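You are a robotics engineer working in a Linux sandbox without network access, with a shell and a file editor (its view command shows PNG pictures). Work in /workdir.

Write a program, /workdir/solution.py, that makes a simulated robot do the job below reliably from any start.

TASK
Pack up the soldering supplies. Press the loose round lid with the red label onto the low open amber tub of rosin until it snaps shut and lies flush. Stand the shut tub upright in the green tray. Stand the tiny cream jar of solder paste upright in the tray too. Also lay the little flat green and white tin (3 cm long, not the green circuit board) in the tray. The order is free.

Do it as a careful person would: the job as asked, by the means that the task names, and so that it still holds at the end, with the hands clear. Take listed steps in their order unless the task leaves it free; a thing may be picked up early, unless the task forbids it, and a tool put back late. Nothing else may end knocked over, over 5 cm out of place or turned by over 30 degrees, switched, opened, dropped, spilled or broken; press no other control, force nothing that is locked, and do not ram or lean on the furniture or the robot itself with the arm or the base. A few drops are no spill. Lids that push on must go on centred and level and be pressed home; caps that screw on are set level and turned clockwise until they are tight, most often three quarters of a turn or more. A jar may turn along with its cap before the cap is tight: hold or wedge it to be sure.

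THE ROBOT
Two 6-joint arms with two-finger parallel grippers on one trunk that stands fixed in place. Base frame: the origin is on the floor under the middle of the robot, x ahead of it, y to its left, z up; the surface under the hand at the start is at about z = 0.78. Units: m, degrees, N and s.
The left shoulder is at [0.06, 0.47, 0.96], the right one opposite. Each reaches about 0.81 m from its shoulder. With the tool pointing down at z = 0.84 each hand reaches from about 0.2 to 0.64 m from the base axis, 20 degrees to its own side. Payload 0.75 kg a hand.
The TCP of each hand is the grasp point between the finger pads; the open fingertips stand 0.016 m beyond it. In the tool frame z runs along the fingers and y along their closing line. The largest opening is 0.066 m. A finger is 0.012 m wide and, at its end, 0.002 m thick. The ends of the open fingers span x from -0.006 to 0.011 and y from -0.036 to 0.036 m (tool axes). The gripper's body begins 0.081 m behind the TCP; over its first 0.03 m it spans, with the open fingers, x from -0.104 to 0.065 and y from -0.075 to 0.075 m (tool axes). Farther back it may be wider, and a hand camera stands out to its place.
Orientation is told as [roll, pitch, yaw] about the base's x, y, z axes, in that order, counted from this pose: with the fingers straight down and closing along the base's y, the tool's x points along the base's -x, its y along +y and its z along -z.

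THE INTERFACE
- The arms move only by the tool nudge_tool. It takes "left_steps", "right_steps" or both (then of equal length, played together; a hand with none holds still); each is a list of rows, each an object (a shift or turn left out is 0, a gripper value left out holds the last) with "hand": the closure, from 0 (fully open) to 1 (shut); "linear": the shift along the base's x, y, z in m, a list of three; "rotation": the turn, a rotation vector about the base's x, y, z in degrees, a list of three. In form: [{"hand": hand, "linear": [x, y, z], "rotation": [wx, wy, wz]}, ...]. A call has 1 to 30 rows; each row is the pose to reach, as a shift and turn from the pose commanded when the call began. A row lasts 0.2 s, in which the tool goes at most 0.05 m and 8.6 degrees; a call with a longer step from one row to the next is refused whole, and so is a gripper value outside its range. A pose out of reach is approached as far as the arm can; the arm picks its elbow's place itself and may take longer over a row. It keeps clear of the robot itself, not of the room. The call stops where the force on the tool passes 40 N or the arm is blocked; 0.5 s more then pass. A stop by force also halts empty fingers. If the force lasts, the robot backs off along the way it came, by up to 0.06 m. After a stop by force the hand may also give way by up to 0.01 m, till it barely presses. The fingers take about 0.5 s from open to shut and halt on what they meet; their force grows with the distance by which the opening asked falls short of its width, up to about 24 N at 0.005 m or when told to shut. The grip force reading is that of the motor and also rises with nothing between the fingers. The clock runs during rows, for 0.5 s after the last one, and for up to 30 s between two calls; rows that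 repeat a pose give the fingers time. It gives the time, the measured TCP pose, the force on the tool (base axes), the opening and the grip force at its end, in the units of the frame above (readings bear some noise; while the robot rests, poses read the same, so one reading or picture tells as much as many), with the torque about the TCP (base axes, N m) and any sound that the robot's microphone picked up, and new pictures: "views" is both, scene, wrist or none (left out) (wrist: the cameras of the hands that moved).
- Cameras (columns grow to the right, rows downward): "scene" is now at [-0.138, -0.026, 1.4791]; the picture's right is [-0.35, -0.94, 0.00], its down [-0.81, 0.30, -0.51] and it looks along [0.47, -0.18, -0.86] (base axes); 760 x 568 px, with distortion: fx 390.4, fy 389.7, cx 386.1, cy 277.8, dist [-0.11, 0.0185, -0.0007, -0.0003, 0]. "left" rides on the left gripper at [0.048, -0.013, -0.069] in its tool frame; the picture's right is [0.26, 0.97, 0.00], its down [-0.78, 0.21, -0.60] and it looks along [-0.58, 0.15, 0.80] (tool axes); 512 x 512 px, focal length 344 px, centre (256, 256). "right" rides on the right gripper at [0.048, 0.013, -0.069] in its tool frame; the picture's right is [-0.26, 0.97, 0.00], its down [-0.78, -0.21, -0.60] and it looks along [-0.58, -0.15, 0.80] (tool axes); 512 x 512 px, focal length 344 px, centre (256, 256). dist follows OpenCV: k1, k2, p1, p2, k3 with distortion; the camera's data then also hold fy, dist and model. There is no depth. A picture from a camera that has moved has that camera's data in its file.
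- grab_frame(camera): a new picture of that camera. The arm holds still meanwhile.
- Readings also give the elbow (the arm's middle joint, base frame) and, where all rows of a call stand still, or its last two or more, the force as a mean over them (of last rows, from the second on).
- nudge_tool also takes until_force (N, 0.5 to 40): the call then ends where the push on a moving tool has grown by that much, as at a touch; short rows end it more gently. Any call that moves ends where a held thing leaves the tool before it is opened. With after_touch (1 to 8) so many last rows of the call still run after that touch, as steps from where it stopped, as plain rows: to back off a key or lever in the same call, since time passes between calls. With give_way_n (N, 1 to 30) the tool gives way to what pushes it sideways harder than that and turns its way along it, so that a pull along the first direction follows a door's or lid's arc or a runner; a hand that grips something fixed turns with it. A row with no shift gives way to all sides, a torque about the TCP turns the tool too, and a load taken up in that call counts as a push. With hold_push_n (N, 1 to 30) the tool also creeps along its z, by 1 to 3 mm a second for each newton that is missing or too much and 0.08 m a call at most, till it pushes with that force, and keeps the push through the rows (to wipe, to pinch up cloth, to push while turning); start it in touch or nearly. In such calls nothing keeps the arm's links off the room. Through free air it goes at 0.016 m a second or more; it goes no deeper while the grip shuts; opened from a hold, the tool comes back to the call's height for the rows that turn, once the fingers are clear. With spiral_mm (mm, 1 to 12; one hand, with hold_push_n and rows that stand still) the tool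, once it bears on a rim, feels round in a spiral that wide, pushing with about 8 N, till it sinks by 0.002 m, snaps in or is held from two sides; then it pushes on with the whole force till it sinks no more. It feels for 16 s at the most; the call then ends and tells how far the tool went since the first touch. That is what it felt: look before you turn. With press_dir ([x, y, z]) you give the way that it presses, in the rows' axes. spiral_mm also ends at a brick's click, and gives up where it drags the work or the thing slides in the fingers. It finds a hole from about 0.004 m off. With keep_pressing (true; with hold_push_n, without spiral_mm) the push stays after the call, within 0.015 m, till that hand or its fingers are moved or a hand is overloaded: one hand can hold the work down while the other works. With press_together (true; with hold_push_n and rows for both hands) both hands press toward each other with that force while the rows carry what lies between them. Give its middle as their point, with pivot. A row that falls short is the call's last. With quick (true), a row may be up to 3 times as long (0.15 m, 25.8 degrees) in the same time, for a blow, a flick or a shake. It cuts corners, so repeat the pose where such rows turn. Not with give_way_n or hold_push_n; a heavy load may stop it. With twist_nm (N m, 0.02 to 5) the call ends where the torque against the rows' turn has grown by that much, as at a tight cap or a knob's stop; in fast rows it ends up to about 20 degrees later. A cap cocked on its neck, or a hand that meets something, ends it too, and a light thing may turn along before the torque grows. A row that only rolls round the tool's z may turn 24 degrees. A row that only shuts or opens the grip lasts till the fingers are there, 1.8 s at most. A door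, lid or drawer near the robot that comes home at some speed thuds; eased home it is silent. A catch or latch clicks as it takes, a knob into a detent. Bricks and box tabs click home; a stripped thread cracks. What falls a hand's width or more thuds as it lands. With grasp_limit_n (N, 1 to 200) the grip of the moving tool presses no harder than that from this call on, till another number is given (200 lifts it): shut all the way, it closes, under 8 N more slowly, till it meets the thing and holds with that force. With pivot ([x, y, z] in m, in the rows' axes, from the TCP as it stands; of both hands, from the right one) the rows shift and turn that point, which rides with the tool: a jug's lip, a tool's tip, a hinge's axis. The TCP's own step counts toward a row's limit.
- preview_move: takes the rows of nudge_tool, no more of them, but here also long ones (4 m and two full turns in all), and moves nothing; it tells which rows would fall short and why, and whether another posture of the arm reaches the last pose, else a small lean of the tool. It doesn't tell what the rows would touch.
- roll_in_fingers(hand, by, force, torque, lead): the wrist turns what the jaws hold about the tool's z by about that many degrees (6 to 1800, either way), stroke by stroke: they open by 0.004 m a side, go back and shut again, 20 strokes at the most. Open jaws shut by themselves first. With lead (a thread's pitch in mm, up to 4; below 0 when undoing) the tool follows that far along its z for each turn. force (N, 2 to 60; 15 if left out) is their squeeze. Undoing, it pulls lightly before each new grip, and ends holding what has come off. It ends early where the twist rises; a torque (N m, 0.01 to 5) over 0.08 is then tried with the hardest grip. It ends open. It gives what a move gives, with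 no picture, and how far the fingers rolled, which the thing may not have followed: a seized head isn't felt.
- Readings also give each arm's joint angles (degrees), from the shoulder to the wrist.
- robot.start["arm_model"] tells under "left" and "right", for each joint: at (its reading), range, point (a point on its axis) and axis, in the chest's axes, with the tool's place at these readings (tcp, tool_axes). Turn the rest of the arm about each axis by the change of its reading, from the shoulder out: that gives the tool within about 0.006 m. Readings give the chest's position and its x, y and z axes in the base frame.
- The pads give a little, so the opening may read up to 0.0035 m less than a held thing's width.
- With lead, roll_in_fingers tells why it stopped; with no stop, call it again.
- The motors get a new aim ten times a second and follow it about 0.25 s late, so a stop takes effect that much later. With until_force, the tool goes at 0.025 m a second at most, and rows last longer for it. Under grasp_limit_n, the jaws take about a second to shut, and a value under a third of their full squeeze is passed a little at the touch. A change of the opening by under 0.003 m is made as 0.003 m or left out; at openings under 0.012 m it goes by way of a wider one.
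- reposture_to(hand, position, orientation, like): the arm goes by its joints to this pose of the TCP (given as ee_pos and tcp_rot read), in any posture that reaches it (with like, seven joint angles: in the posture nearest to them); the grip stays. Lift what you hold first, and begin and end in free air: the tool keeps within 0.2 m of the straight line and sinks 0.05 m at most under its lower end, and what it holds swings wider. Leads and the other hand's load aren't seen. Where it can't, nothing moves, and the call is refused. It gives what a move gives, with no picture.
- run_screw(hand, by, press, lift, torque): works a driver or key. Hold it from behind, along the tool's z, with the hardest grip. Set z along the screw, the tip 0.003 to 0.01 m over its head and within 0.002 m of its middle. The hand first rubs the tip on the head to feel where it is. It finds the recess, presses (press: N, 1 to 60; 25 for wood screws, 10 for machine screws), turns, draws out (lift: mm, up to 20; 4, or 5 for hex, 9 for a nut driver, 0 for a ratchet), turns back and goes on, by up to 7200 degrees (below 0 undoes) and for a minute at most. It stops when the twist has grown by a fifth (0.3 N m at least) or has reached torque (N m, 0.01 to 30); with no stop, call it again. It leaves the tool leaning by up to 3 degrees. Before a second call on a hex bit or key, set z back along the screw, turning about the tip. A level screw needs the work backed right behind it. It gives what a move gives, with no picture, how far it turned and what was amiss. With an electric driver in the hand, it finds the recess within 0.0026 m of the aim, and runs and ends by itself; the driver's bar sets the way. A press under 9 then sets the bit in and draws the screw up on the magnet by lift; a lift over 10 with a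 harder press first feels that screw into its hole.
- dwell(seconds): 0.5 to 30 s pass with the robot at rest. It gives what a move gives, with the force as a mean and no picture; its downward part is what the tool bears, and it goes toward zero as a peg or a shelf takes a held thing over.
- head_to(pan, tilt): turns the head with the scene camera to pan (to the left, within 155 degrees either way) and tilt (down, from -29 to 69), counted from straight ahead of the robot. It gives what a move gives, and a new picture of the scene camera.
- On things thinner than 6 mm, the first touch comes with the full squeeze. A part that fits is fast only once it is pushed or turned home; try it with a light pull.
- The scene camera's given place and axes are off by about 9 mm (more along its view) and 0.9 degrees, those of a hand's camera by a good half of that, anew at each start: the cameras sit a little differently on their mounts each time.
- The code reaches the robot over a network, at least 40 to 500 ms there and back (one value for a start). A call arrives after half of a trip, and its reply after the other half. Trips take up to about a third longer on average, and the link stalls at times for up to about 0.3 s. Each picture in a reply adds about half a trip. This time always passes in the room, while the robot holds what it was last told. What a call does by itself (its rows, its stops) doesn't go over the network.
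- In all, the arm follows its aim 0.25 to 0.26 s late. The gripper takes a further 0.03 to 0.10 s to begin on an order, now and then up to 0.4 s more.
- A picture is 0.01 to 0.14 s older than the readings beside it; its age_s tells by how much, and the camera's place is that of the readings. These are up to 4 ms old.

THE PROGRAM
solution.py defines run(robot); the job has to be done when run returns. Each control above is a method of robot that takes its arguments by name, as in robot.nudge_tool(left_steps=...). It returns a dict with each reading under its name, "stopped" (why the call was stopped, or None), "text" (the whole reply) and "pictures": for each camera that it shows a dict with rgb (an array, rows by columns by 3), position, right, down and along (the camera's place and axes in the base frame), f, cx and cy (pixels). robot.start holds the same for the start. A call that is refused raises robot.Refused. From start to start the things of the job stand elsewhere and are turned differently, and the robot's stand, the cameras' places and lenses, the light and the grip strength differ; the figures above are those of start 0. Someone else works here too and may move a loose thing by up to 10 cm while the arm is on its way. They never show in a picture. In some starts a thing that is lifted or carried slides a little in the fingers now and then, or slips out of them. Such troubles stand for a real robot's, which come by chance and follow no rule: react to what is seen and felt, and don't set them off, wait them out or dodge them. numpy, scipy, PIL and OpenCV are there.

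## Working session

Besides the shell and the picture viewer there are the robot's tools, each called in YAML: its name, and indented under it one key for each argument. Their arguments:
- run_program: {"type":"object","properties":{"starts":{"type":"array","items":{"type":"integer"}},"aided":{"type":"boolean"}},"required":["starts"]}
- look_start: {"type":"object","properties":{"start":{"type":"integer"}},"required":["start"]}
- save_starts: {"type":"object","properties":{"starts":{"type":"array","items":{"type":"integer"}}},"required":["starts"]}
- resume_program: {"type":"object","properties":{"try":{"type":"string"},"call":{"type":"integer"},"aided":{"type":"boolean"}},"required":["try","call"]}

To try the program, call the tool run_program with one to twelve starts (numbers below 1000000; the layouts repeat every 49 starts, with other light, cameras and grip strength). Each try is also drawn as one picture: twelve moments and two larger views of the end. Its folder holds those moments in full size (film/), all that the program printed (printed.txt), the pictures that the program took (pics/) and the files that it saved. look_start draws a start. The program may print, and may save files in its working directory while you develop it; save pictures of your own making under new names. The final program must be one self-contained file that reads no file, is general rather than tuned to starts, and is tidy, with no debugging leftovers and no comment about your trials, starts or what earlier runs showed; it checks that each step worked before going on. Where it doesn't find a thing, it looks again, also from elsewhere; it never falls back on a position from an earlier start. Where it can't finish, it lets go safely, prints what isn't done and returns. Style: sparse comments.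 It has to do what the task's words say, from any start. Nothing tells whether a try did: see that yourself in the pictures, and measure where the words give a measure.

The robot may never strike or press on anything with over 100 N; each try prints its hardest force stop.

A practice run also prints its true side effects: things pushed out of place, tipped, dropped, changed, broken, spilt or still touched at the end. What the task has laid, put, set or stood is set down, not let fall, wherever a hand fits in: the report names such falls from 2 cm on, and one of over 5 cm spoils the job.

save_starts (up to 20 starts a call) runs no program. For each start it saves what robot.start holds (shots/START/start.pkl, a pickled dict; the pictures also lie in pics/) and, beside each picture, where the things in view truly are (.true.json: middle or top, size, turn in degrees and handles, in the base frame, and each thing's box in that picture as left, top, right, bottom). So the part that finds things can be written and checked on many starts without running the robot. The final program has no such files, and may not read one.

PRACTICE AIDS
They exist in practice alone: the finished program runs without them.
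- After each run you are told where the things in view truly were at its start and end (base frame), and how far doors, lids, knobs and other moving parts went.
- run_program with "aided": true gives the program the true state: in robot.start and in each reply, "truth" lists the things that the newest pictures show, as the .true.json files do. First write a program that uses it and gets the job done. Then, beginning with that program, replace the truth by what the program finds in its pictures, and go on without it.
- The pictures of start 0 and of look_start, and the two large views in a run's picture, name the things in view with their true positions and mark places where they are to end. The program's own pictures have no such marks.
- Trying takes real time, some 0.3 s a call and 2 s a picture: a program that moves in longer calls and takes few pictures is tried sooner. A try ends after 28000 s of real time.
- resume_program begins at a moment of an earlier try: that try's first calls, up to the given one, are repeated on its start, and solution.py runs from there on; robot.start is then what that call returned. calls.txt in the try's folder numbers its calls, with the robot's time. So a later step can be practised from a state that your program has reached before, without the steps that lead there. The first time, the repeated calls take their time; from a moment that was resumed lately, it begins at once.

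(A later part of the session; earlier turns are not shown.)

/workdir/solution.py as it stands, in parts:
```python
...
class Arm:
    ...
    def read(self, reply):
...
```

```bash
cd /workdir; grep -n -B14 -A22 "not where" runs/043_start26/trace.txt | cut -c1-190 | head -90; cat runs/043_start26/printed.txt; cat src/f_bench.py
```

```text
86-[69] pack(tin)
87- [69] pick(right, tin)
88-  [70] set_gap(0.066) None n=1  p [ 352.5 -159.   945.8] gap 0.0658 F [ 4.  6. -4.]
89-  [70] grasp_for(right, <tin [369.9 -14.8 780.9] yaw 4 lean 0.0>) -> (R(h94,t8),0.043)
90-  [71] move([370.4 -23.5 868.3], R(h94,t8)) None n=1  err [ 2.3 -1.  18.4] F [ -9. -16.  -0.]
91-  [72] measure(<tin [369.9 -14.8 780.9] yaw 4 lean 0.0>, (view26)) -> <tin [370.4 -14.1 780.9] yaw 4 lean 0.0>
92-  [72] grasp_for(right, <tin [370.4 -14.1 780.9] yaw 4 lean 0.0>) -> (R(h94,t8),0.043)
93-  [73] set_gap(0.043) None n=1  p [371.7 -20.  886.5] gap 0.0428 F [-6. -9.  1.]
94-  [74] move([370.7 -19.3 843.3], R(h94,t8)) None n=1  err [-0.2 -1.2  3.8] F [-3. -6.  3.]
95-  [75] move([370.5 -15.3 815.3], R(h94,t8), 0.008) None n=1  err [-1.6  3.8 -3.9] F [ -6. -10.   3.]
96-  [76] settle([370.5 -15.3 815.3], R(h94,t8), 0.003) True n=1  err [-1.3  2.5 -1.7] F [-10. -15.  -0.]
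97-  [77] measure(<tin [370.4 -14.1 780.9] yaw 4 lean 0.0>, (view27)) -> None
98-   [77] cand (0.3091,[314.4 -11.1 780.9],0)
99-  [77] find(tin, (view27), [370.4 -14.1 780.9], 0.12) -> None
100: [77] pick(right, tin) TROUBLE the tin is not where it was
101:[77] pack(tin) TROUBLE the tin is not where it was
102-[77] free_hand(left)
103- [78] set_gap(0.066) None n=1  p [  328.    419.   1006.1] gap 0.066 F [ 0.  0. -0.]
104-[78] free_hand(right)
105- [79] move([369.  -16.4 860.9], R(h94,t8), 0.005) None n=1  err [ 1.9 -2.7 -0.7] F [-2. -2. -8.]
106- [79] settle([369.  -16.4 860.9], R(h94,t8), 0.003) True n=0  err [ 1.9 -2.7 -0.7] F [-2. -2. -8.]
107- [80] set_gap(0.066) None n=1  p [372.2 -14.3 860.7] gap 0.0658 F [ 0. -1. -7.]
108-[80] look_over()
109- [81] move([372.2 -14.3 870.9], R(h94,t8), 0.005) None n=1  err [ 0.1  0.3 -1. ] F [-1. -3. -9.]
110- [81] settle([372.2 -14.3 870.9], R(h94,t8), 0.003) True n=0  err [ 0.1  0.3 -1. ] F [-1. -3. -9.]
111- [82] move([ 330.  -420.  1000.9], R(h10,t0)) None n=1  err [ 2.6  1.9  6.4] F [ 8.  4. -2.]
112- [83] move([  360.    280.   1020.9], R(h-42,t15)) None n=1  err [ 3.2  1.5 -4.5] F [-13.  10.  -4.]
113- [85] move([ 400.   140.   980.9], R(h-34,t10)) None n=1  err [-2.   0.7  2. ] F [-16.  17.  -5.]
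114- [87] move([ 250.   110.   980.9], R(h-52,t10)) None n=1  err [-0.6 -0.1  0.5] F [ 10. -18.   2.]
115- [89] move([  330.    420.   1000.9], R(h-10,t0)) None n=1  err [-0.7 -2.2  1.8] F [10. -3.  2.]
116- [90] move([ 360.  -280.  1020.9], R(h42,t15)) None n=1  err [ 1.4 -1.1 -2. ] F [-13. -10.  -7.]
117- [92] move([ 400.  -140.   980.9], R(h34,t10)) None n=1  err [-1.6 -0.7  1.3] F [-16. -16.  -6.]
118- [94] move([ 250.  -110.   980.9], R(h52,t10)) None n=1  err [ 1.4  0.8  3. ] F [  7.  12.   1.]
119-  [95] cand (0.7031,[ 360.  -124.   780.9],2.88)
120-  [95] measure(<tray [ 360.  -124.   780.9] yaw 165 lean 0.0>, (view28,view29,view30,view31,view32,view33)) -> <tray [ 358.1 -124.9  780.9] yaw 170 lean 0.0>
121- [95] find(tray, (view28,view29,view30,view31,view32,view33), [420. -40.], 0.34) -> <tray [ 358.1 -124.9  780.9] yaw 170 lean 0.0>
122-  [95] cand (0.6281,[ 297.  -116.   780.9],0)
123-  [95] measure(<jar [ 297.  -116.   784.9] yaw 0 lean 0.0>, (view28,view29,view30,view31,view32,view33)) -> <jar [ 296.9 -115.6  784.9] yaw -0 lean 0.0>
Trying again: the tin is not where it was.


# Poses to look from, for the left arm: x, y, height; turn from straight out, tilt and bank in degrees.
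SURVEY = [(0.26, 0.15, 0.22, 50, -5, 0), (0.36, 0.17, 0.16, -35, 0, 0), (0.42, 0.13, 0.13, 5, 25, 0),
          (0.33, 0.05, 0.17, 30, 10, 15), (0.30, 0.12, 0.12, 0, -10, -12), (0.24, 0.10, 0.2, -15, 0, 0),
          (0.33, 0.24, 0.14, 20, -10, 0)]
OVERVIEW = [(0.36, 0.28, 0.24, -10, -15, 0), (0.40, 0.14, 0.2, 10, -10, 0), (0.25, 0.11, 0.2, 10, -10, 0)]


class Bench:
    """Knows where the things are, and looks for them."""

    def __init__(self, robot):
        self.arms = [Arm(robot, side) for side in ("left", "right")]
        self.table, self.table_top = 0.78, None
        self.names = ["jar", "tin", "lid", "tub"]
        self.things = {}
        self.tray_yaw = None
        self.overview, self.vacated = [], []

    def nearest(self, xy):
        return min(self.arms, key=lambda arm: arm.distance(xy))

    def park(self, arm):
        p = np.array([0.33, arm.sign * 0.42, self.table + 0.22])
        if np.linalg.norm(arm.p - p) > 0.03:
            arm.rise(self.table + 0.09)
            arm.move(p, facing(arm.outward(p)))

    def use(self, arm):
        self.park(self.arms[arm is self.arms[0]])
        arm.rise(self.table + 0.08)

    def tour(self, poses, shift=0.0):
        shots = []
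        for arm in self.arms:
            self.use(arm)
            for x, y, height, yaw, tilt, bank in poses:
                p = np.array([x + shift, arm.sign * (y + shift), self.table + height])
                arm.move(p, facing(arm.outward(p) + arm.sign * yaw * DEG, tilt * DEG, arm.sign * bank * DEG))
                view = arm.view(self.table)
                shots.append(Shot(arm, arm.q, view))
        return shots

    def calibrate(self):
        shots = []
        for shift in (0.0, 0.03, 0.06):
            shots += self.tour(SURVEY, shift)
            for arm in self.arms:
                fit_colours(arm, shots)
            places = fit_arms(self.arms, shots, self.table)
            if places is not None:
                self.table = places[0, 2]
                self.table_top = cv2.convexHull(places[:, :2].astype(np.float32))
                return
        raise Trouble("the hands' cameras do not show enough of the table")

    def from_tray(self, p):
        return self.things["tray"].outside(p) if "tray" in self.things else np.inf

    def in_tray(self, p):
        return self.from_tray(p) < -0.008

    def ground(self, p):
        return self.table + TRAY_FLOOR * self.in_tray(p)

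    def upright(self, name, p, yaw=0.0):
        return Thing(name, at(p, self.table if name == "tray" else self.ground(p)), turn(UP * yaw))

    def measure(self, guess, views):
        """Measures a thing near a guess; it stands level unless the views clearly show otherwise."""
        edge = guess.kind.edges[0] @ guess.R.T + guess.p
        views = [view for view in views if view.sees(edge).mean() > 0.3]
        views = sorted(views, key=lambda view: -view.sharpness(guess.p) * view.sees(edge).mean() ** 6)[:3]
        for view in views:
            thing, agree = self.upright(guess.name, guess.p, guess.yaw).measured([view])
            jointly = thing.measured(views)[1]
            if jointly < 0.8 and guess.name != "tray":
                starts = [guess, thing, thing.measured([view], free=True)[0]]
                fits = [start.measured(views, free=True)[0].measured(views, free=True) for start in starts]
                other, better = max(fits, key=lambda fit: min(fit[1], 0.9))
                if better > jointly + 0.2 and (abs(other.p[2] - thing.p[2]) > 0.003 or other.lean > 10 * DEG):
                    thing, agree = other.measured([view])
            if agree > 0.65:
                return thing
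        return None

    def find(self, name, views, centre, half):
        """Searches a square of the table for a thing."""
        inside = name != "tray" and half < 0.2 and self.in_tray(centre)
        centre = at(centre, self.table + TRAY_FLOOR * inside)
        for likeness, p, yaw in KINDS[name].candidates(views, centre, half, TRAY_GREEN if inside else WOOD):
            if likeness < (0.58 if name == "jar" and half > 0.2 else 0.45):
                break
            thing = self.measure(self.upright(name, p, yaw), views)
            if thing:
                return thing
        return None

    def note(self, thing):
        if thing.name == "tray":
            way = self.nearest(thing.p).outward(thing.p) if self.tray_yaw is None else self.tray_yaw
            self.tray_yaw = way + wrap(thing.yaw - way, np.pi)
            thing = Thing("tray", thing.p, turn(UP * self.tray_yaw))
        self.things[thing.name] = thing
        return thing

    def look_at(self, arm, name):
        views, known = [arm.view(self.table)], self.things[name]
        thing = self.measure(known, views) or self.find(name, views, known.p, 0.12)
        if not thing:
            raise Trouble(f"the {name} is not where it was")
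        return self.note(thing)

    def views_of(self, arm, p, distance):
        """Two views of a place from above, from either side."""
        self.use(arm)
        views = []
        for yaw in (-0.5, 0.5):
            R = facing(arm.outward(p) + yaw, max(0.0, arm.distance(p) - 0.52) / (distance + 0.16) - 8 * DEG)
            arm.move(at(p, self.table) - R @ [-0.35 * distance, 0, distance], R)
            views.append(arm.view(self.table))
        return views

    def look_in_tray(self):
        """Measures the tray and what is in it anew."""
        tray = self.things["tray"]
        views = self.views_of(self.nearest(tray.p), tray.p, 0.165)
        self.things = {name: thing for name, thing in self.things.items()
                       if name == "tray" or not self.in_tray(thing.p)}
        tray = self.note(self.find("tray", views, tray.p, 0.19) or tray)
        self.find_missing(views, tray.p, 0.12)

    def missing(self):
        return [name for name in ["tray"] + self.names if name not in self.things]

    def find_missing(self, views, centre, half):
        for name in self.missing():
            thing = self.find(name, views, centre, half)
            if thing:
                self.note(thing)

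    def look_over(self):
        """Finds all things anew, from more places where one is missing."""
        self.things, self.vacated = {}, []
        for poses in (OVERVIEW, SURVEY):
            self.overview = [shot.view for shot in self.tour(poses)]
            for views in (self.overview, self.overview[:len(poses)], self.overview[len(poses):]):
                self.find_missing(views, np.array([0.42, -0.04]), 0.34)
            if "tray" in self.things and (self.missing() or any(self.in_tray(self.things[n].p) for n in self.names)):
                self.look_in_tray()
            if not self.missing():
                return

    def place_of(self, name):
        if name not in self.things:
            raise Trouble(f"the {name} is not in sight")
        return self.things[name].p
```

```bash
cd /workdir; grep -n "find(tin" runs/043_start26/trace.txt | cut -c1-190; ls runs/043_start26 runs/043_start26/pics | head -60; sed -n 110,135p runs/043_start34/trace.txt | cut -c1-190
```

```text
36: [44] find(tin, (view14,view15,view16,view17,view18,view19), [420. -40.], 0.34) -> <tin [369.9 -14.8 780.9] yaw 4 lean 0.0>
99:  [77] find(tin, (view27), [370.4 -14.1 780.9], 0.12) -> None
127: [95] find(tin, (view28,view29,view30,view31,view32,view33), [420. -40.], 0.34) -> <tin [313.6 -11.3 780.9] yaw 5 lean 0.0>
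190:  [128] find(tin, (view40,view41), [ 358.3 -125.5  780.9], 0.12) -> <tin [ 339.1 -122.6  784.9] yaw 21 lean 0.0>
313:  [212] find(tin, (view57,view58), [ 358.5 -125.3  780.9], 0.12) -> <tin [ 339.3 -122.5  784.9] yaw 21 lean 0.0>
runs/043_start26:
calls.txt
film
film.png
moves.pkl
pics
printed.txt
solution.py
trace.txt
views.pkl

runs/043_start26/pics:
000_left.json
000_left.png
000_right.json
000_right.png
000_scene.json
000_scene.png
004_left.json
004_left.png
007_left.json
007_left.png
009_left.json
009_left.png
012_left.json
012_left.png
015_left.json
015_left.png
017_left.json
017_left.png
020_left.json
020_left.png
024_right.json
024_right.png
027_right.json
027_right.png
029_right.json
029_right.png
032_right.json
032_right.png
035_right.json
035_right.png
037_right.json
037_right.png
040_right.json
040_right.png
044_left.json
044_left.png
047_left.json
047_left.png
049_left.json
049_left.png
053_right.json
053_right.png
056_right.json
056_right.png
058_right.json
058_right.png
062_right.json
062_right.png
 [90] ferry(right, [ 449.5 -169.3  802.6], R(h110,t23))
  [91] move([447.4 -16.2 845.6], R(h-10,t23), 0.005) None n=1  err [-0.2 -1.3 -6.8] F [-0. -1. -9.]
  [92] settle([447.4 -16.2 845.6], R(h-10,t23), 0.003) True n=1  err [-0.5  0.   0.1] F [17. 29. -4.]
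  [93] held tin [ 1.   0.1  0.6] lean 1.3/0.3 hull 1.1 agree 0.83 
  [95] move([ 449.5 -169.3  845.8], R(h110,t23), 0.012) None n=2  err [ 0.6  0.6  0.2] F [-16.  -7.   2.]
  [97] settle([ 449.5 -169.3  845.8], R(h110,t23), 0.003) True n=2  err [-0.8  0.3 -0.3] F [19.  9. -4.]
 [98] held tin [ 0.1  0.9  0.8] lean 1.4/0.2 hull 1.3 agree 0.81 
 [98] set_down(right, [ 449.5 -169.3  802.6], R(h110,t23), 0.0322)
  [99] move([ 449.5 -169.3  810.8], R(h110,t23), 0.005) None n=1  err [-0.5  4.   2. ] F [ 5.  0.  7.]
  [100] settle([ 449.5 -169.3  810.8], R(h110,t23), 0.002) True n=1  err [ 0.2  1.9 -0.4] F [-17.  -8.   3.]
  [101] move([ 449.5 -169.3  804.8], R(h110,t23), 0.003) None n=1  err [ 0.3 -1.2  1.3] F [-14.  -7.   4.]
  [101] settle([ 449.5 -169.3  804.8], R(h110,t23), (0.005,0.005,0.0015), 2) True n=0  err [ 0.3 -1.2  1.3] F [-14.  -7.   4.]
  [102] set_gap(0.0322) None n=1  p [ 451.9 -168.3  806. ] gap 0.0322 F [-15.  -8.   3.]
  [103] move([ 451.9 -168.3  823. ], R(h111,t23), 0.005) None n=1  err [ 0.2  1.7 -1.3] F [ -2.  -0. -10.]
  [103] settle([ 451.9 -168.3  823. ], R(h111,t23), 0.003) True n=0  err [ 0.2  1.7 -1.3] F [ -2.  -0. -10.]
  [104] move([ 456.  -183.3  838. ], R(h110,t23), 0.008) None n=1  err [ 0.  -1.4 -0.3] F [ -1.   1. -10.]
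 [104] look_in_tray()
  [105] move([ 457.3 -182.8  860.5], R(h110,t23), 0.005) None n=1  err [-0.1 -0.4  0.1] F [-2.  1. -9.]
  [105] settle([ 457.3 -182.8  860.5], R(h110,t23), 0.003) True n=0  err [-0.1 -0.4  0.1] F [-2.  1. -9.]
  [106] move([ 422.6 -183.8  951.9], R(h8,t8)) None n=1  err [ 3.2  1.4  0.2] F [-18. -15.  -5.]
  [108] move([ 442.  -210.3  951.9], R(h65,t8)) None n=1  err [  1.8  -2.2 -10. ] F [ 11.   7.   1.]
   [109] cand (0.616,[ 458.6 -177.3  780.5],2.618)
   [109] measure(<tray [ 458.6 -177.3  780.5] yaw 150 lean 0.0>, (view32,view33)) -> <tray [ 456.4 -179.1  780.5] yaw 156 lean 0.0>
  [109] find(tray, (view32,view33), [ 456.6 -179.3  780.5], 0.19) -> <tray [ 456.4 -179.1  780.5] yaw 156 lean 0.0>
   [109] cand (0.7559,[ 402.4 -152.1  784.5],0)
   [109] measure(<jar [ 402.4 -152.1  784.5] yaw 0 lean 0.0>, (view32,view33)) -> <jar [ 402.1 -152.4  784.5] yaw -0 lean 0.0>
```

```bash
cd /workdir; cat build.sh; cat src/a_geometry.py src/b_view.py
```

```text
#!/bin/bash
cd /workdir; if [ "$1" = dev ]; then cat src/[a-z]_*.py > solution.py; else cat src/[a-y]_*.py > solution.py; fi; python3 -m py_compile solution.py && rm -rf __pycache__
"""Shuts the rosin tub and packs it, the paste jar and the wick tin into the green tray."""
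import collections
import contextlib
import itertools

import cv2
import numpy as np
from scipy.ndimage import gaussian_filter1d, map_coordinates
from scipy.spatial.transform import Rotation

UP = np.array([0.0, 0.0, 1.0])
DOWN = np.diag([-1.0, 1.0, -1.0])
JOINTS = [0, 1, 3, 4, 5, 6]
DEG = np.pi / 180


class Trouble(Exception):
    """A step did not work out."""


def turn(vector):
    return Rotation.from_rotvec(vector).as_matrix()


def turn_of(matrix):
    return Rotation.from_matrix(matrix).as_rotvec()


def tidy(matrix):
    return Rotation.from_matrix(matrix).as_matrix()


def wrap(angle, period=2 * np.pi):
    return (angle + period / 2) % period - period / 2


def dist(a, b):
    return float(np.hypot(a[0] - b[0], a[1] - b[1]))


def at(xy, z):
    return np.array([xy[0], xy[1], z], float)


def disc(diameter):
    return diameter, diameter, diameter / 2


def outline(shape, z=0.0):
    """Points round a shape (length, width, corner radius)."""
    length, width, corner = shape
    angles = (np.arange(72) + 0.5) * 5 * DEG
    arc = np.c_[np.cos(angles), np.sin(angles)]
    return np.c_[corner * arc + np.sign(arc) * [length / 2 - corner, width / 2 - corner], np.full(72, z)]


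def beyond(shape, points):
    """How far points lie outside a shape, seen from above."""
    length, width, corner = shape
    d = np.abs(points[..., :2]) - [length / 2 - corner, width / 2 - corner]
    return np.linalg.norm(np.maximum(d, 0), axis=-1) + np.minimum(d.max(-1), 0) - corner


def jacobian(function, x, step=1e-6):
    value = function(x)
    return value, np.stack([(function(x + step * e) - value) / step for e in np.eye(len(x))], -1)


class Chain:
    """Kinematics of one arm."""

    def __init__(self, start, side):
        model = start["arm_model"][side]
        chest = np.round(start["chest position"], 3)
        self.q0 = np.array(model["at"])[JOINTS] * DEG
        self.limits = np.array(model["range"])[JOINTS] * DEG
        axes = np.array(model["axis"])[JOINTS]
        self.axes = axes / np.linalg.norm(axes, axis=1)[:, None]
        self.points = np.array(model["point"])[JOINTS] + chest
        self.p0 = np.array(model["tcp"]) + chest
        self.R0 = tidy(np.array(model["tool_axes"]).T)
        self.shoulder = self.points[1]
        self.hand_length = np.linalg.norm(self.p0 - self.points[4])

    def frames(self, q):
        R, t, axes, points = np.eye(3), np.zeros(3), [], []
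        for axis, point, r in zip(self.axes, self.points, turn(self.axes * (q - self.q0)[:, None])):
            axes.append(R @ axis)
            points.append(R @ point + t)
            t, R = R @ (point - r @ point) + t, R @ r
        return R @ self.p0 + t, R @ self.R0, np.array(axes), np.array(points)

    def forward(self, q):
        return self.frames(q)[:2]

    def jacobian(self, q):
        p, _, axes, points = self.frames(q)
        return np.vstack([np.cross(axes, p - points).T, axes.T])

    def inverse(self, p, R, q):
        q = np.array(q, float)
        for _ in range(60):
            here, facing = self.forward(q)
            error = np.r_[p - here, turn_of(R @ facing.T)]
            if np.abs(error).max() < 1e-6:
                return q
            J = self.jacobian(q)
            step = np.linalg.solve(J.T @ J + 1e-6 * np.eye(6), J.T @ error)
            q += step * min(1, 0.3 / np.abs(step).max())
        raise Trouble("a pose is out of reach")


FINGERTIPS = np.array([0.0033, 0.0, 0.0152])
OPEN = 0.066
WOOD = np.array([120.0, 101.0, 84.0])


def finger_shape(sign, gap, margin=0.0, heights=(0.0, 0.06)):
    """Corners of one finger in the tool frame."""
    return np.array([[x, sign * (gap / 2 + y), FINGERTIPS[2] - h + margin] for h in heights
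                     for x in (-0.002 - 0.36 * h - margin, 0.0086 + 0.25 * h + margin)
                     for y in (-margin, 0.002 + 0.5 * h + margin)])


def shades(rgb):
    """Brightness, and by how much red passes green and green passes blue."""
    r, g, b = np.moveaxis(np.asarray(rgb, np.float32) + 4, -1, 0)
    return (r + g + b) / np.float32(WOOD.sum() + 12), (r - g) / (r + g), (g - b) / (g + b)


def tints(rgb):
    light, warm, yellow = shades(rgb)
    return np.stack([np.log(light), 4 * warm, 4 * yellow], -1)


def middle_colour(samples, like):
    """The median of the samples that have about the hue of a colour."""
    alike = (np.abs(np.diff(np.log(samples / like))) < [0.12, 0.15]).all(1)
    return np.median(samples[alike], 0) if alike.sum() > 60 else like


class View:
    """A picture of a hand's camera, with its pose and with colour maps that do not depend on the light."""

    def __init__(self, picture, table, pose, mount, gap, wood):
        self.rgb = np.asarray(picture["rgb"])
        self.c, self.R = pose
        self.focal = picture["f"]
        self.centre = np.array([picture["cx"], picture["cy"]]) - 0.5
        self.table = table
        self.clear = np.ones(self.rgb.shape[:2], np.uint8)
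        self.clear[int(0.8 * len(self.clear)):] = 0
        for sign in (-1, 1):
            self.hide(self.pixels((finger_shape(sign, gap, 0.0015, (0.0, 0.055)) - mount[0]) @ mount[1]))
        plan = Plan((0.42, 0.0), 0.26, 0.004, table)
        self.ground = plan.of(self, self.rgb)[plan.of(self, self.clear) > 0] + 1.0
        self.balance(wood)

    @staticmethod
    def stated_pose(picture):
        axes = np.array([picture["right"], picture["down"], picture["along"]]).T
        return np.array(picture["position"], float), tidy(axes)

    def hide(self, pixels):
        cv2.fillConvexPoly(self.clear, cv2.convexHull(np.clip(pixels, -9999, 9999).astype(np.int32)), 0)

    def pixels(self, local):
        return local[..., :2] / np.maximum(local[..., 2:], 1e-3) * self.focal + self.centre

    def project(self, points):
        return self.pixels((points - self.c) @ self.R)

    @staticmethod
    def sample(image, pixels, order=1):
        return map_coordinates(image, [pixels[..., 1], pixels[..., 0]], order=order, mode="constant")

    def sees(self, points):
        return self.sample(self.clear, self.project(points), 0) > 0

    def sharpness(self, points):
        """Grows with the number of pixels that a level patch at these points fills."""
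        rays = self.c - points
        return np.maximum(rays[..., 2], 0) / np.linalg.norm(rays, axis=-1) ** 3

    def balance(self, wood):
        """Makes the colour maps, given the colour in which this camera shows the table's wood."""
        gain = WOOD / middle_colour(self.ground, wood)
        rgb = cv2.GaussianBlur(self.rgb * gain, (0, 0), 0.6)
        self.light, self.warm, self.yellow = shades(rgb)
        self.tints, self.white = tints(rgb), 255 * gain

    def glares(self, points):
        return self.sample(self.rgb[..., 1], self.project(points), 0).mean() > 245

    def colour(self, name):
        """How much each pixel has of a colour."""
        def above(values, low, high):
            return np.clip((values - low) / (high - low), 0, 1)

        if name == "red":
            return above(self.warm - 0.3 * self.yellow, 0.12 if self.white[0] > 180 else 0.02, 0.5)
        if name == "amber":
            return above(self.yellow, 0.15, 0.45) * above(self.warm, -0.06, 0.0) * above(-self.warm, -0.35, -0.25)
        if name == "green":
            return above(-self.warm, -0.02, 0.16) * above(self.yellow, -0.08, -0.02)
        if name == "deep green":
            return above(-self.warm, 0.0, 0.45)
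        if name == "bright":
            return 1.5 * np.log(self.light) - 3 * self.warm
        return above(-np.abs(self.warm - 0.085), -0.075, -0.05) * above(
            -np.abs(self.yellow - 0.09), -0.13, -0.08) * above(self.light, 0.25, 0.4)


class Plan:
    """A square grid on a level plane, onto which pictures are drawn as seen from above."""

    def __init__(self, centre, half, cell, z):
        self.cell = cell
        self.corner = np.array(centre[:2]) - half
        steps = np.arange(round(2 * half / cell) + 1) * cell
        x, y = np.meshgrid(self.corner[0] + steps, self.corner[1] + steps)
        self.points = np.dstack([x, y, np.full_like(x, z)])
        self.view = self.pixels = None

    def of(self, view, image):
        if view is not self.view:
            self.view, self.pixels = view, np.clip(view.project(self.points), -9, 9999).astype(np.float32)
        return cv2.remap(image, self.pixels, None, cv2.INTER_LINEAR)

    def blend(self, views, images):
        """The mean of the views' images, the sharper ones counting more, and where any of them shows the plane."""
        weights = [(self.of(view, view.clear) * view.sharpness(self.points))[..., None] for view in views]
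        total = sum(weight * np.atleast_3d(self.of(*pair)) for weight, pair in zip(weights, zip(views, images)))
        return (total / (sum(weights) + 1e-9)).astype(np.float32), sum(weights)[..., 0] > 0

    def place(self, cells):
        return self.corner + np.asarray(cells) * self.cell


def outline_edges(view, image, points, reach, count=90):
    """Looks across the outline of the projected points for the edge where the image falls off."""
    pixels = view.project(points)
    hull = cv2.convexHull(pixels.astype(np.float32), returnPoints=False).ravel()
    following = np.roll(hull, -1)
    sides = pixels[following] - pixels[hull]
    lengths = np.linalg.norm(sides, axis=1) + 1e-9
    ends = np.cumsum(lengths)
    along = (np.arange(count) + 0.5) / count * ends[-1]
    side = np.searchsorted(ends, along)
    share = (1 - (ends[side] - along) / lengths[side])[:, None]
    first, second = hull[side], following[side]
    spots = pixels[first] + share * sides[side]
    normals = sides[side][:, ::-1] * [1, -1] / lengths[side][:, None]
    normals *= np.sign(((spots - spots.mean(0)) * normals).sum())
    scale = view.focal / np.linalg.norm(points.mean(0) - view.c)
    offsets = np.arange(-1, 1.001, 0.025) * max(3.0, reach * scale)
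    probes = spots[:, None] + offsets[:, None] * normals[:, None]
    step = offsets[1] - offsets[0]
    fall = -gaussian_filter1d(view.sample(image, probes), max(1.0, 1 / step), order=1, mode="nearest") / step
    visible = view.sample(view.clear, probes, 0).all(1)
    found = spots + offsets[fall.argmax(1), None] * normals
    good = visible & (fall.max(1) > 0.03)

    def misses(moved):
        pixels = view.project(moved)
        return (((1 - share) * pixels[first] + share * pixels[second] - found) * normals).sum(1)[good]

    return misses, visible.sum()


def fit_outlines(views, colour, outlines, x, spread, reaches):
    """Fits x so that outlines(x) run round patches of that colour; gives x and the share that agrees."""
    def misses(y):
        moved = outlines(y)
        return np.concatenate([each(moved[k]) for k, each, _ in edges])

    start, x, prior = np.array(x, float), np.array(x, float), 1 / np.array(spread) ** 2
    images = [view.colour(colour) for view in views]
    for reach in reaches:
        edges = [(k, *outline_edges(view, image, points, reach))
                 for view, image in zip(views, images) for k, points in enumerate(outlines(x))]
        for _ in range(4):
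            r, J = jacobian(misses, x)
            if len(r) < 12:
                return start, 0.0
            weights = 1 / (1 + (r / max(0.5, 1.5 * np.median(np.abs(r)))) ** 2)
            x -= np.linalg.solve((J.T * weights) @ J + np.diag(prior), (J.T * weights) @ r + prior * (x - start))
    r = misses(x)
    blur = np.clip(np.median(r), -1, 1)
    return x, (np.abs(r - blur) < 1.5).sum() / max(36, sum(visible for _, _, visible in edges))
```

```bash
cd /workdir; cat src/c_arm.py src/d_calib.py src/e_find.py
```

```text
# How far each joint's aim has to lead before friction lets it move.
SLACK = np.array([0.14, 1.2, 0.5, 0.15, 0.28, 0.25]) * DEG
# How far the joints give under the arm's weight for each metre of reach.
SAG = np.array([0, 6.0, 0, 0, 0, 0]) * DEG
EASY_REACH, FULL_REACH = 0.545, 0.598


def facing(heading, tilt=0.0, bank=0.0):
    """The tool pointing down, its camera looking along the heading, its fingers leaning that way by tilt."""
    return turn(UP * heading) @ turn([0, -tilt, 0]) @ turn([bank, 0, 0]) @ DOWN


def heading_of(R):
    return np.arctan2(-R[0, 1], R[1, 1])


class Arm:
    """Moves one arm by its readings, making up for friction and for the offsets of its joints."""

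    def __init__(self, robot, side):
        self.robot, self.side = robot, side
        self.sign = 1 if side == "left" else -1
        self.stated = Chain(robot.start, side)
        self.true = Chain(robot.start, side)
        c, R = View.stated_pose(robot.start["pictures"][side])
        self.stated_mount = (self.stated.R0.T @ (c - self.stated.p0), self.stated.R0.T @ R)
        self.mount, self.wood = self.stated_mount, WOOD
        self.bias, self.slack = np.zeros(3), np.zeros(6)
        self.load, self.heard = None, ""
        self.read(robot.start)

    def read(self, reply):
        self.reply = reply
        p = np.array(reply[self.side + "_ee_pos"])
        R = Rotation.from_euler("xyz", reply[self.side + "_tcp_rot"], degrees=True).as_matrix() @ DOWN
        picture = (reply.get("pictures") or {}).get(self.side)
        if picture:
            c, camera = View.stated_pose(picture)
            R = camera @ self.stated_mount[1].T
            self.bias = c - R @ self.stated_mount[0] - p
        self.q = self.stated.inverse(p + self.bias, R, np.array(reply[self.side + "_joint angles"])[JOINTS] * DEG)
        self.p, self.R = self.true.forward(self.q)
        self.gap = reply[self.side + "_finger_gap"]
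        self.heard += str(reply.get("heard") or "")

    def send(self, aims, hand=None, **options):
        """Plays joint aims as rows; tells why the call was stopped, if it was."""
        p0, R0 = self.stated.forward(self.q + self.slack)
        rows = []
        for aim in aims:
            p, R = self.stated.forward(aim)
            rows.append({"linear": (p - p0).tolist(), "rotation": (turn_of(R @ R0.T) / DEG).tolist()})
            if hand is not None:
                rows[-1]["hand"] = float(hand)
        before = self.q
        try:
            self.read(self.robot.nudge_tool(**{self.side + "_steps": rows}, **options))
        except self.robot.Refused as refusal:
            raise Trouble(f"a move was refused ({refusal})") from refusal
        moved = self.q - before
        slack = np.zeros(6) if self.reply["stopped"] else aims[-1] - self.q
        sliding = np.clip(np.abs(moved) / (0.4 * DEG) - 0.2, 0, 1)
        self.slack = np.clip(slack + sliding * (np.sign(moved) * SLACK - slack), -1.5 * SLACK, 1.5 * SLACK)
        if self.load and self.gap < self.load.kind.body[1] - 0.012:
            name, self.load = self.load.name, None
            raise Trouble(f"the {name} has left the fingers")
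        return self.reply["stopped"]

    def hold(self, rows=1, hand=None, **options):
        return self.send([self.q + self.slack] * rows, hand, **options)

    def set_gap(self, gap, **options):
        self.hold(2, np.clip(1 - gap / OPEN, 0, 1), **options)

    def path(self, poses):
        """Joint aims that lead through the poses by as much as friction holds each joint back."""
        q, slack, aims = self.q, self.slack, []
        for p, R in poses:
            ahead = self.true.inverse(p, R, q)
            change = np.clip((ahead - q) / (0.1 * DEG) * SLACK, -2 * SLACK, 2 * SLACK)
            q, slack = ahead, np.clip(slack + change, -SLACK, SLACK)
            aims.append(q + slack - SAG * (self.distance(p) - self.distance(self.p)))
        return aims

    def line(self, p, R, step):
        """Poses on the straight way to a pose, closer together towards both ends."""
        shift, twist = p - self.p, turn_of(R @ self.R.T)
        length = max(np.linalg.norm(shift), np.linalg.norm(twist) * 0.25)
        steps = np.zeros(0)
        while steps.sum() < length + 1e-9:
            rows = np.arange(len(steps) + 1)
            steps = np.minimum(step, np.minimum(0.005 * (rows + 1), 0.002 * 1.6 ** rows[::-1]))
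        return [(self.p + share * shift, turn(share * twist) @ self.R) for share in steps.cumsum() / steps.sum()]

    def move(self, p, R, step=0.022):
        if self.stretch(p, R) > FULL_REACH:
            raise Trouble(f"a place is too far for the {self.side} arm")
        stops = 0
        while stops < 3:
            aims = self.path(self.line(p, R, step))
            if self.send(aims[:30]):
                stops, step = stops + 1, step / 2
            elif len(aims) <= 30:
                return
        raise Trouble(f"the {self.side} arm is held up")

    def trim(self, p, R):
        """One small correction; the stiff shoulder rests where the other joints can do it."""
        error, J = np.r_[p - self.p, turn_of(R @ self.R.T)], self.true.jacobian(self.q)
        change = np.linalg.solve(J, error)
        if abs(change[1]) < 0.35 * DEG:
            weights, others = np.array([1, 1, 1, 0.04, 0.04, 0.04]), [0, 2, 3, 4, 5]
            change[1] = 0
            change[others] = np.linalg.lstsq(J[:, others] * weights[:, None], error * weights, rcond=None)[0]
        way = np.sign(change) * (np.abs(change) > np.array([0.025, 0.05, 0.04, 0.12, 0.07, 0.3]) * DEG)
        slack = np.where(way != 0, way * np.maximum(way * self.slack, 0.8 * SLACK),
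                         np.clip(self.slack, -0.5 * SLACK, 0.5 * SLACK))
        return self.send([self.q + np.clip(0.9 * change * np.abs(way), -2 * DEG, 2 * DEG) + slack])

    def error(self, p, R):
        """How far the tool is from p: along its heading, along its closing line, and up."""
        across = R[:, 1]
        return np.array([np.cross(across, UP), across, UP]) @ (self.p - p)

    def settle(self, p, R, tolerance, tries=12):
        """Corrects the pose, but does not go on pushing against what holds the tool back."""
        strain = 0.0
        for _ in range(tries):
            if np.all(np.abs(self.error(p, R)) <= tolerance) and np.linalg.norm(turn_of(R @ self.R.T)) < 1.2 * DEG:
                break
            before = np.linalg.norm(p - self.p)
            self.trim(p, R)
            after = np.linalg.norm(p - self.p)
            strain = strain + after if abs(after - before) < 0.15 * before else 0.0
            if strain > 0.008:
                break
        return bool(np.all(np.abs(self.error(p, R)) <= tolerance))

    def go(self, p, R, tolerance=0.003, step=0.022):
        self.move(p, R, step)
        return self.settle(p, R, tolerance)

    def rise(self, z):
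        if self.p[2] < z - 0.003:
            p = at(self.p, z)
            excess = max(0.0, self.stretch(p, self.R) - FULL_REACH + 0.005)
            p -= turn(UP * self.outward(p)) @ [1.2 * excess, 0, 0]
            self.go(p, self.R, step=0.005 if z - self.p[2] < 0.06 else 0.012)

    def view(self, table):
        self.hold(views="wrist")
        pose = self.p + self.R @ self.mount[0], self.R @ self.mount[1]
        return View(self.reply["pictures"][self.side], table, pose, self.mount, self.gap, self.wood)

    def carried(self):
        """The load, which is kept in the tool's frame, in the base frame."""
        return Thing(self.load.name, self.p + self.R @ self.load.p, self.R @ self.load.R)

    def carry(self, thing):
        self.load = Thing(thing.name, self.R.T @ (thing.p - self.p), self.R.T @ thing.R)

    def distance(self, xy):
        return dist(xy, self.true.shoulder)

    def outward(self, xy):
        return np.arctan2(xy[1] - self.true.shoulder[1], xy[0] - self.true.shoulder[0])

    def stretch(self, p, R):
        """The distance from the shoulder to the wrist."""
        return np.linalg.norm(p - self.true.hand_length * R[:, 2] - self.true.shoulder)


Shot = collections.namedtuple("Shot", "arm q view")


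def fit_colours(arm, shots):
    """Takes what most of the arm's shots show on the table as the colour of the wood."""
    views = [shot.view for shot in shots if shot.arm is arm]
    ground = np.vstack([view.ground for view in views])
    arm.wood = middle_colour(ground, np.median(ground / ground[:, 1:2], 0) * WOOD[1])
    for view in views:
        view.balance(arm.wood)


def grain(view):
    """Marks of the wood grain: their rays from the camera, descriptors and places on the table."""
    ray = view.R @ [0, -0.2, 1]
    plan = Plan(view.c + ray * (view.table - view.c[2]) / ray[2], 0.19, 0.0007, view.table)
    wood = (cv2.blur(view.colour("wood"), (5, 5)) > 0.6).astype(np.uint8) & view.clear
    wood = cv2.erode(cv2.morphologyEx(wood, cv2.MORPH_CLOSE, np.ones((5, 5))), np.ones((11, 11)), borderValue=0)
    image = plan.of(view, np.clip(view.light * 110, 0, 255).astype(np.uint8))
    marks, descriptors = cv2.SIFT_create(1200, contrastThreshold=0.008).detectAndCompute(image, plan.of(view, wood))
    places = plan.place(np.reshape([mark.pt for mark in marks], (-1, 2)))
    local = (np.c_[places, np.full(len(places), view.table)] - view.c) @ view.R
    return local / local[:, 2:], descriptors, places


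def shared_grain(first, second):
    if min(len(first[0]), len(second[0])) < 30:
        return None
    pairs = np.array([(a.queryIdx, a.trainIdx) for a, b in cv2.BFMatcher().knnMatch(first[1], second[1], k=2)
                      if a.distance < 0.8 * b.distance and dist(first[2][a.queryIdx], second[2][a.trainIdx]) < 0.12])
    if len(pairs) < 20:
        return None
    _, agree = cv2.findHomography(first[2][pairs[:, 0]], second[2][pairs[:, 1]], cv2.RANSAC, 0.0009)
    if agree is None or agree.sum() < 20:
        return None
    pairs = np.random.default_rng(0).permutation(pairs[agree.ravel() > 0])[:60]
    return first[0][pairs[:, 0]], second[0][pairs[:, 1]]


def fit_arms(arms, shots, table):
    """Finds the joints' offsets and the cameras' mounts under which all shots agree; gives points of the table."""
    marks = [grain(shot.view) for shot in shots]
    links = [(i, j, shared_grain(marks[i], marks[j])) for i, j in itertools.combinations(range(len(shots)), 2)]
    links = [link for link in links if link[2]]
    linked = [shots[k].arm for k in {k for link in links for k in link[:2]}]
    if any(linked.count(arm) < 5 for arm in arms):
        return None

    def mount(arm, y):
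        return arm.stated_mount[0] + y[9:12], turn(y[6:9]) @ arm.stated_mount[1]

    def transfer(x):
        cameras, places, misses = [], [], []
        for shot in shots:
            y = x[12 * arms.index(shot.arm):]
            (p, R), (c, camera) = shot.arm.stated.forward(shot.q + y[:6]), mount(shot.arm, y)
            cameras.append((p + R @ c, R @ camera))
        for i, j, (a, b) in links:
            rays = a @ cameras[i][1].T
            places.append(cameras[i][0] + rays * (table + x[-1] - cameras[i][0][2]) / rays[:, 2:])
            local = (places[-1] - cameras[j][0]) @ cameras[j][1]
            misses.append(local[:, :2] / local[:, 2:] - b[:, :2])
        return np.vstack(places), np.vstack(misses) * shots[0].view.focal

    prior = 60 / np.array(([0.02, 0.004, 0.004, 0.04, 0.04, 0.04] + [0.008] * 3 + [0.004] * 3) * 2 + [0.002]) ** 2
    x = np.zeros(25)
    for _ in range(10):
        r, J = jacobian(lambda y: transfer(y)[1].ravel(), x)
        weights = 4 / (1 + (r / max(0.7, 3 * np.median(np.abs(r)))) ** 2)
        x -= np.linalg.solve((J.T * weights) @ J + np.diag(prior), (J.T * weights) @ r + prior * x)
    places, misses = transfer(x)
    if np.median(np.abs(misses)) > 0.8:
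        return None
    for k, arm in enumerate(arms):
        y = x[12 * k:]
        c, camera = mount(arm, y)
        shift, twist = fit_fingers([shot.view for shot in shots if shot.arm is arm], c, camera)
        arm.true.q0 = arm.stated.q0 - y[:6]
        arm.true.p0, arm.true.R0 = arm.stated.p0 + arm.stated.R0 @ shift, arm.stated.R0 @ twist
        arm.mount = twist.T @ (c - shift), twist.T @ camera
        arm.p, arm.R = arm.true.forward(arm.q)
    return places[np.linalg.norm(misses, axis=1) < 1.5]


def fit_fingers(views, c, camera):
    """Where the open fingertips are seen to be, as a shift and a turn of the tool frame."""
    view = views[0]
    image = np.median([np.log(v.light * (1 + v.warm) ** 2) for v in views], 0)
    lines = []
    for sign in (-1, 1):
        corner = np.array([-0.00175, sign * 0.03283, 0.0152])
        lines += [(sign, corner, corner + [0.0105, 0, 0]),
                  (sign, corner, corner + 0.035 * np.array([-0.359, sign * 0.099, -1]))]

    def spots(x):
        share = np.linspace(0.15, 0.85, 14)[:, None]
        points = np.array([a + share * (b - a) for _, a, b in lines]) @ turn(UP * x[3]).T + x[:3]
        return view.pixels((points - c) @ camera)

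    x, prior = np.zeros(4), 1 / np.array([0.001, 0.001, 0.001, 0.02]) ** 2
    for reach in (14, 8, 3):
        pixels = spots(x)
        normals = (pixels[:, -1] - pixels[:, 0])[:, ::-1] * [1, -1]
        normals *= -(np.sign(normals[:, 0]) * [line[0] for line in lines] / np.linalg.norm(normals, axis=1))[:, None]
        offsets = np.arange(-reach, reach, 0.1)
        profiles = view.sample(image, pixels[:, :, None] + offsets[:, None] * normals[:, None, None])
        found = offsets[gaussian_filter1d(profiles, 7, order=1, mode="nearest").argmax(-1)]
        for _ in range(4):
            r, J = jacobian(lambda y: (((spots(y) - pixels) * normals[:, None]).sum(-1) - found).ravel(), x)
            weights = 1 / (1 + (r / max(0.5, np.median(np.abs(r)))) ** 2)
            x -= np.linalg.solve((J.T * weights) @ J + np.diag(prior), (J.T * weights) @ r + prior * x)
    if np.median(np.abs(r)) > 0.7:
        x[:] = 0
    return x[:3], turn(UP * x[3])


class Kind:
    """What a thing looks like: its body, the patches of its top as (shape, colour), and its best edges."""

    def __init__(self, body, height, cell, margin, patches, colour, edges, reach, hollow=None):
        self.body, self.height, self.cell, self.patches, self.hollow = body, height, cell, patches, hollow
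        self.window = np.array(patches[0][0]) + [2 * margin, 2 * margin, margin]
        self.colour, self.edges, self.reach = colour, np.array(edges), reach
        self.round = body[0] == body[1]

    def likeness(self, image, yaw, ground, white):
        """How well the top, turned by yaw on a ground of that colour, matches the image around each cell."""
        def cover(shape):
            return np.clip(0.5 - beyond(shape, points) / self.cell, 0, 1)[..., None]

        half = np.ceil(np.hypot(*self.window[:2]) / 2 / self.cell) * self.cell
        points = Plan((0, 0), half, self.cell, 0).points @ turn(UP * yaw)
        top = tints(ground)
        for shape, colour in self.patches:
            top = top + cover(shape) * (tints(np.minimum(colour, white)) - top)
        weight = cover(self.window) - (cover(self.hollow) if self.hollow else 0)
        weight /= weight.sum()
        top -= (weight * top).sum((0, 1))
        shared = sum(cv2.filter2D(image[..., k], -1, (weight * top)[..., k]) for k in range(3))
        spread = cv2.filter2D((image ** 2).sum(-1), -1, weight) - (cv2.filter2D(image, -1, weight) ** 2).sum(-1)
        contrast = (weight * top ** 2).sum()
        return shared / np.sqrt(contrast * (np.maximum(spread, 0) + 0.2 * contrast))

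    def candidates(self, views, centre, half, ground):
        plan = Plan(centre, half, self.cell, centre[2] + self.edges[..., 2].mean())
        image, seen = plan.blend(views, [view.tints for view in views])
        image[~seen] = tints(ground)
        image = cv2.GaussianBlur(image, (0, 0), 0.7)
        yaws = [0.0] if self.round else np.arange(12) * 15 * DEG
        white = np.max([view.white for view in views], 0)
        scores = np.array([self.likeness(image, yaw, ground, white) for yaw in yaws])
        best = scores.max(0)
        for _ in range(4):
            cell = np.unravel_index(best.argmax(), best.shape)
            yield best[cell], at(plan.points[cell], centre[2]), yaws[scores[:, cell[0], cell[1]].argmax()]
            best[np.linalg.norm(plan.points - plan.points[cell], axis=-1) < self.body[1] / 2] = -9


TRAY_GREEN, TIN_GREEN, CREAM = (69, 110, 95), (66, 166, 105), (246, 222, 170)
LID_TOP = [(disc(0.061), (175, 134, 59)), (disc(0.048), (208, 173, 114)), (disc(0.038), (244, 74, 82)),
           (disc(0.026), (241, 140, 146))]
TIN_FACE, TRAY = (0.0278, 0.0202, 0.002), (0.19, 0.1, 0.004)
TRAY_FLOOR, TRAY_WALL = 0.004, 0.003
KINDS = {
    "lid": Kind(disc(0.063), 0.008, 0.002, 0.0, LID_TOP, "red", [outline(disc(0.038), 0.008)], 0.005),
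    "shut tub": Kind(disc(0.063), 0.024, 0.002, 0.0, LID_TOP, "red", [outline(disc(0.038), 0.024)], 0.005),
    "tub": Kind(disc(0.058), 0.0214, 0.002, 0.012, [(disc(0.061), (171, 125, 57))],
                "amber", [np.vstack([outline(disc(0.0584), 0.0214), outline(disc(0.0546))])], 0.01),
    "jar": Kind(disc(0.033), 0.031, 0.001, 0.003,
                [(disc(0.031), (197, 178, 151)), (disc(0.023), CREAM), (disc(0.0205), (179, 146, 107)),
                 (disc(0.0185), CREAM), (disc(0.008), (209, 189, 145))],
                "bright", [outline(disc(0.0312), 0.031), outline(disc(0.0183), 0.031)], 0.0015),
    "tin": Kind((0.029, 0.021, 0.002), 0.0062, 0.001, 0.0,
                [((0.031, 0.023, 0.002), (158, 158, 148)), (TIN_FACE, TIN_GREEN), (disc(0.0195), (147, 209, 170)),
                 (disc(0.0175), TIN_GREEN), (disc(0.0115), (182, 190, 186))],
                "deep green", [outline(TIN_FACE, 0.0062)], 0.002),
    "tray": Kind(TRAY, 0.026, 0.004, 0.018, [((0.194, 0.104, 0.004), TRAY_GREEN)],
                 "green", [np.vstack([outline(TRAY, 0.026), outline(TRAY)])], 0.015, hollow=(0.165, 0.075, 0.004)),
}


class Thing:
    """A thing of the job, by the middle of its foot and its axes."""

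    def __init__(self, name, p, R):
        self.name, self.kind, self.p, self.R = name, KINDS[name], p, R
        self.yaw = np.arctan2(R[1, 0], R[0, 0])
        self.lean = np.arccos(min(1.0, R[2, 2]))
        self.top = p[2] + self.kind.height

    def hull(self, margin=0.0):
        shape = np.array(self.kind.body) + [2 * margin, 2 * margin, margin]
        return np.vstack([outline(shape, -margin), outline(shape, self.kind.height + margin)]) @ self.R.T + self.p

    def outside(self, points):
        return beyond(self.kind.body, (points - self.p) @ turn(UP * self.yaw))

    def measured(self, views, free=False):
        """The pose near this one that the views show, and how well it fits; a pose that is not free only slides."""
        def axes(x):
            return turn([x[4], x[5], 0]) @ turn(UP * x[3]) @ self.R

        kind, fixed = self.kind, 1e-7
        # Glare washes out the print, but not the outermost edge.
        edges = kind.edges[:1] if views[0].glares(kind.edges[-1] @ self.R.T + self.p) else kind.edges
        spread = [0.01, 0.01, 0.01 if free else fixed, fixed if kind.round else 0.3] + [0.2 if free else fixed] * 2
        reaches = [kind.reach, max(0.001, kind.reach / 2), max(0.001, kind.reach / 4), 0.001]
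        x, agree = fit_outlines(views, kind.colour, lambda y: edges @ axes(y).T + y[:3],
                                np.r_[self.p, 0, 0, 0], spread, reaches)
        return Thing(self.name, x[:3], axes(x)), agree
```

```bash
cd /workdir; ./build.sh; wc -l solution.py; awk 'length>120' solution.py | wc -l; grep -n "open(\|pickle\|trace\|truth\|imwrite" solution.py; python3 -m pyflakes solution.py 2>&1 | head; python3 - <<'E'
import ast,re
s=open('/workdir/solution.py').read()
t=ast.parse(s)
names=[n.name for n in ast.walk(t) if isinstance(n,(ast.FunctionDef,ast.ClassDef))]
for n in t.body:
    if isinstance(n,ast.Assign):
        for x in ast.walk(n.targets[0]):
            if isinstance(x,ast.Name): names.append(x.id)
print([n for n in names if len(re.findall(r'\b'+n+r'\b',s))<2])
import importlib.util
sp=importlib.util.spec_from_file_location('s','/workdir/solution.py');m=importlib.util.module_from_spec(sp);sp.loader.exec_module(m);print('ok',m.run)
E
rm -rf __pycache__; cp solution.py dev/final_044.py
```

```text
1191 solution.py
0
python3.13: No module named pyflakes
[]
ok <function run at 0x7fb7c3c8f060>
```

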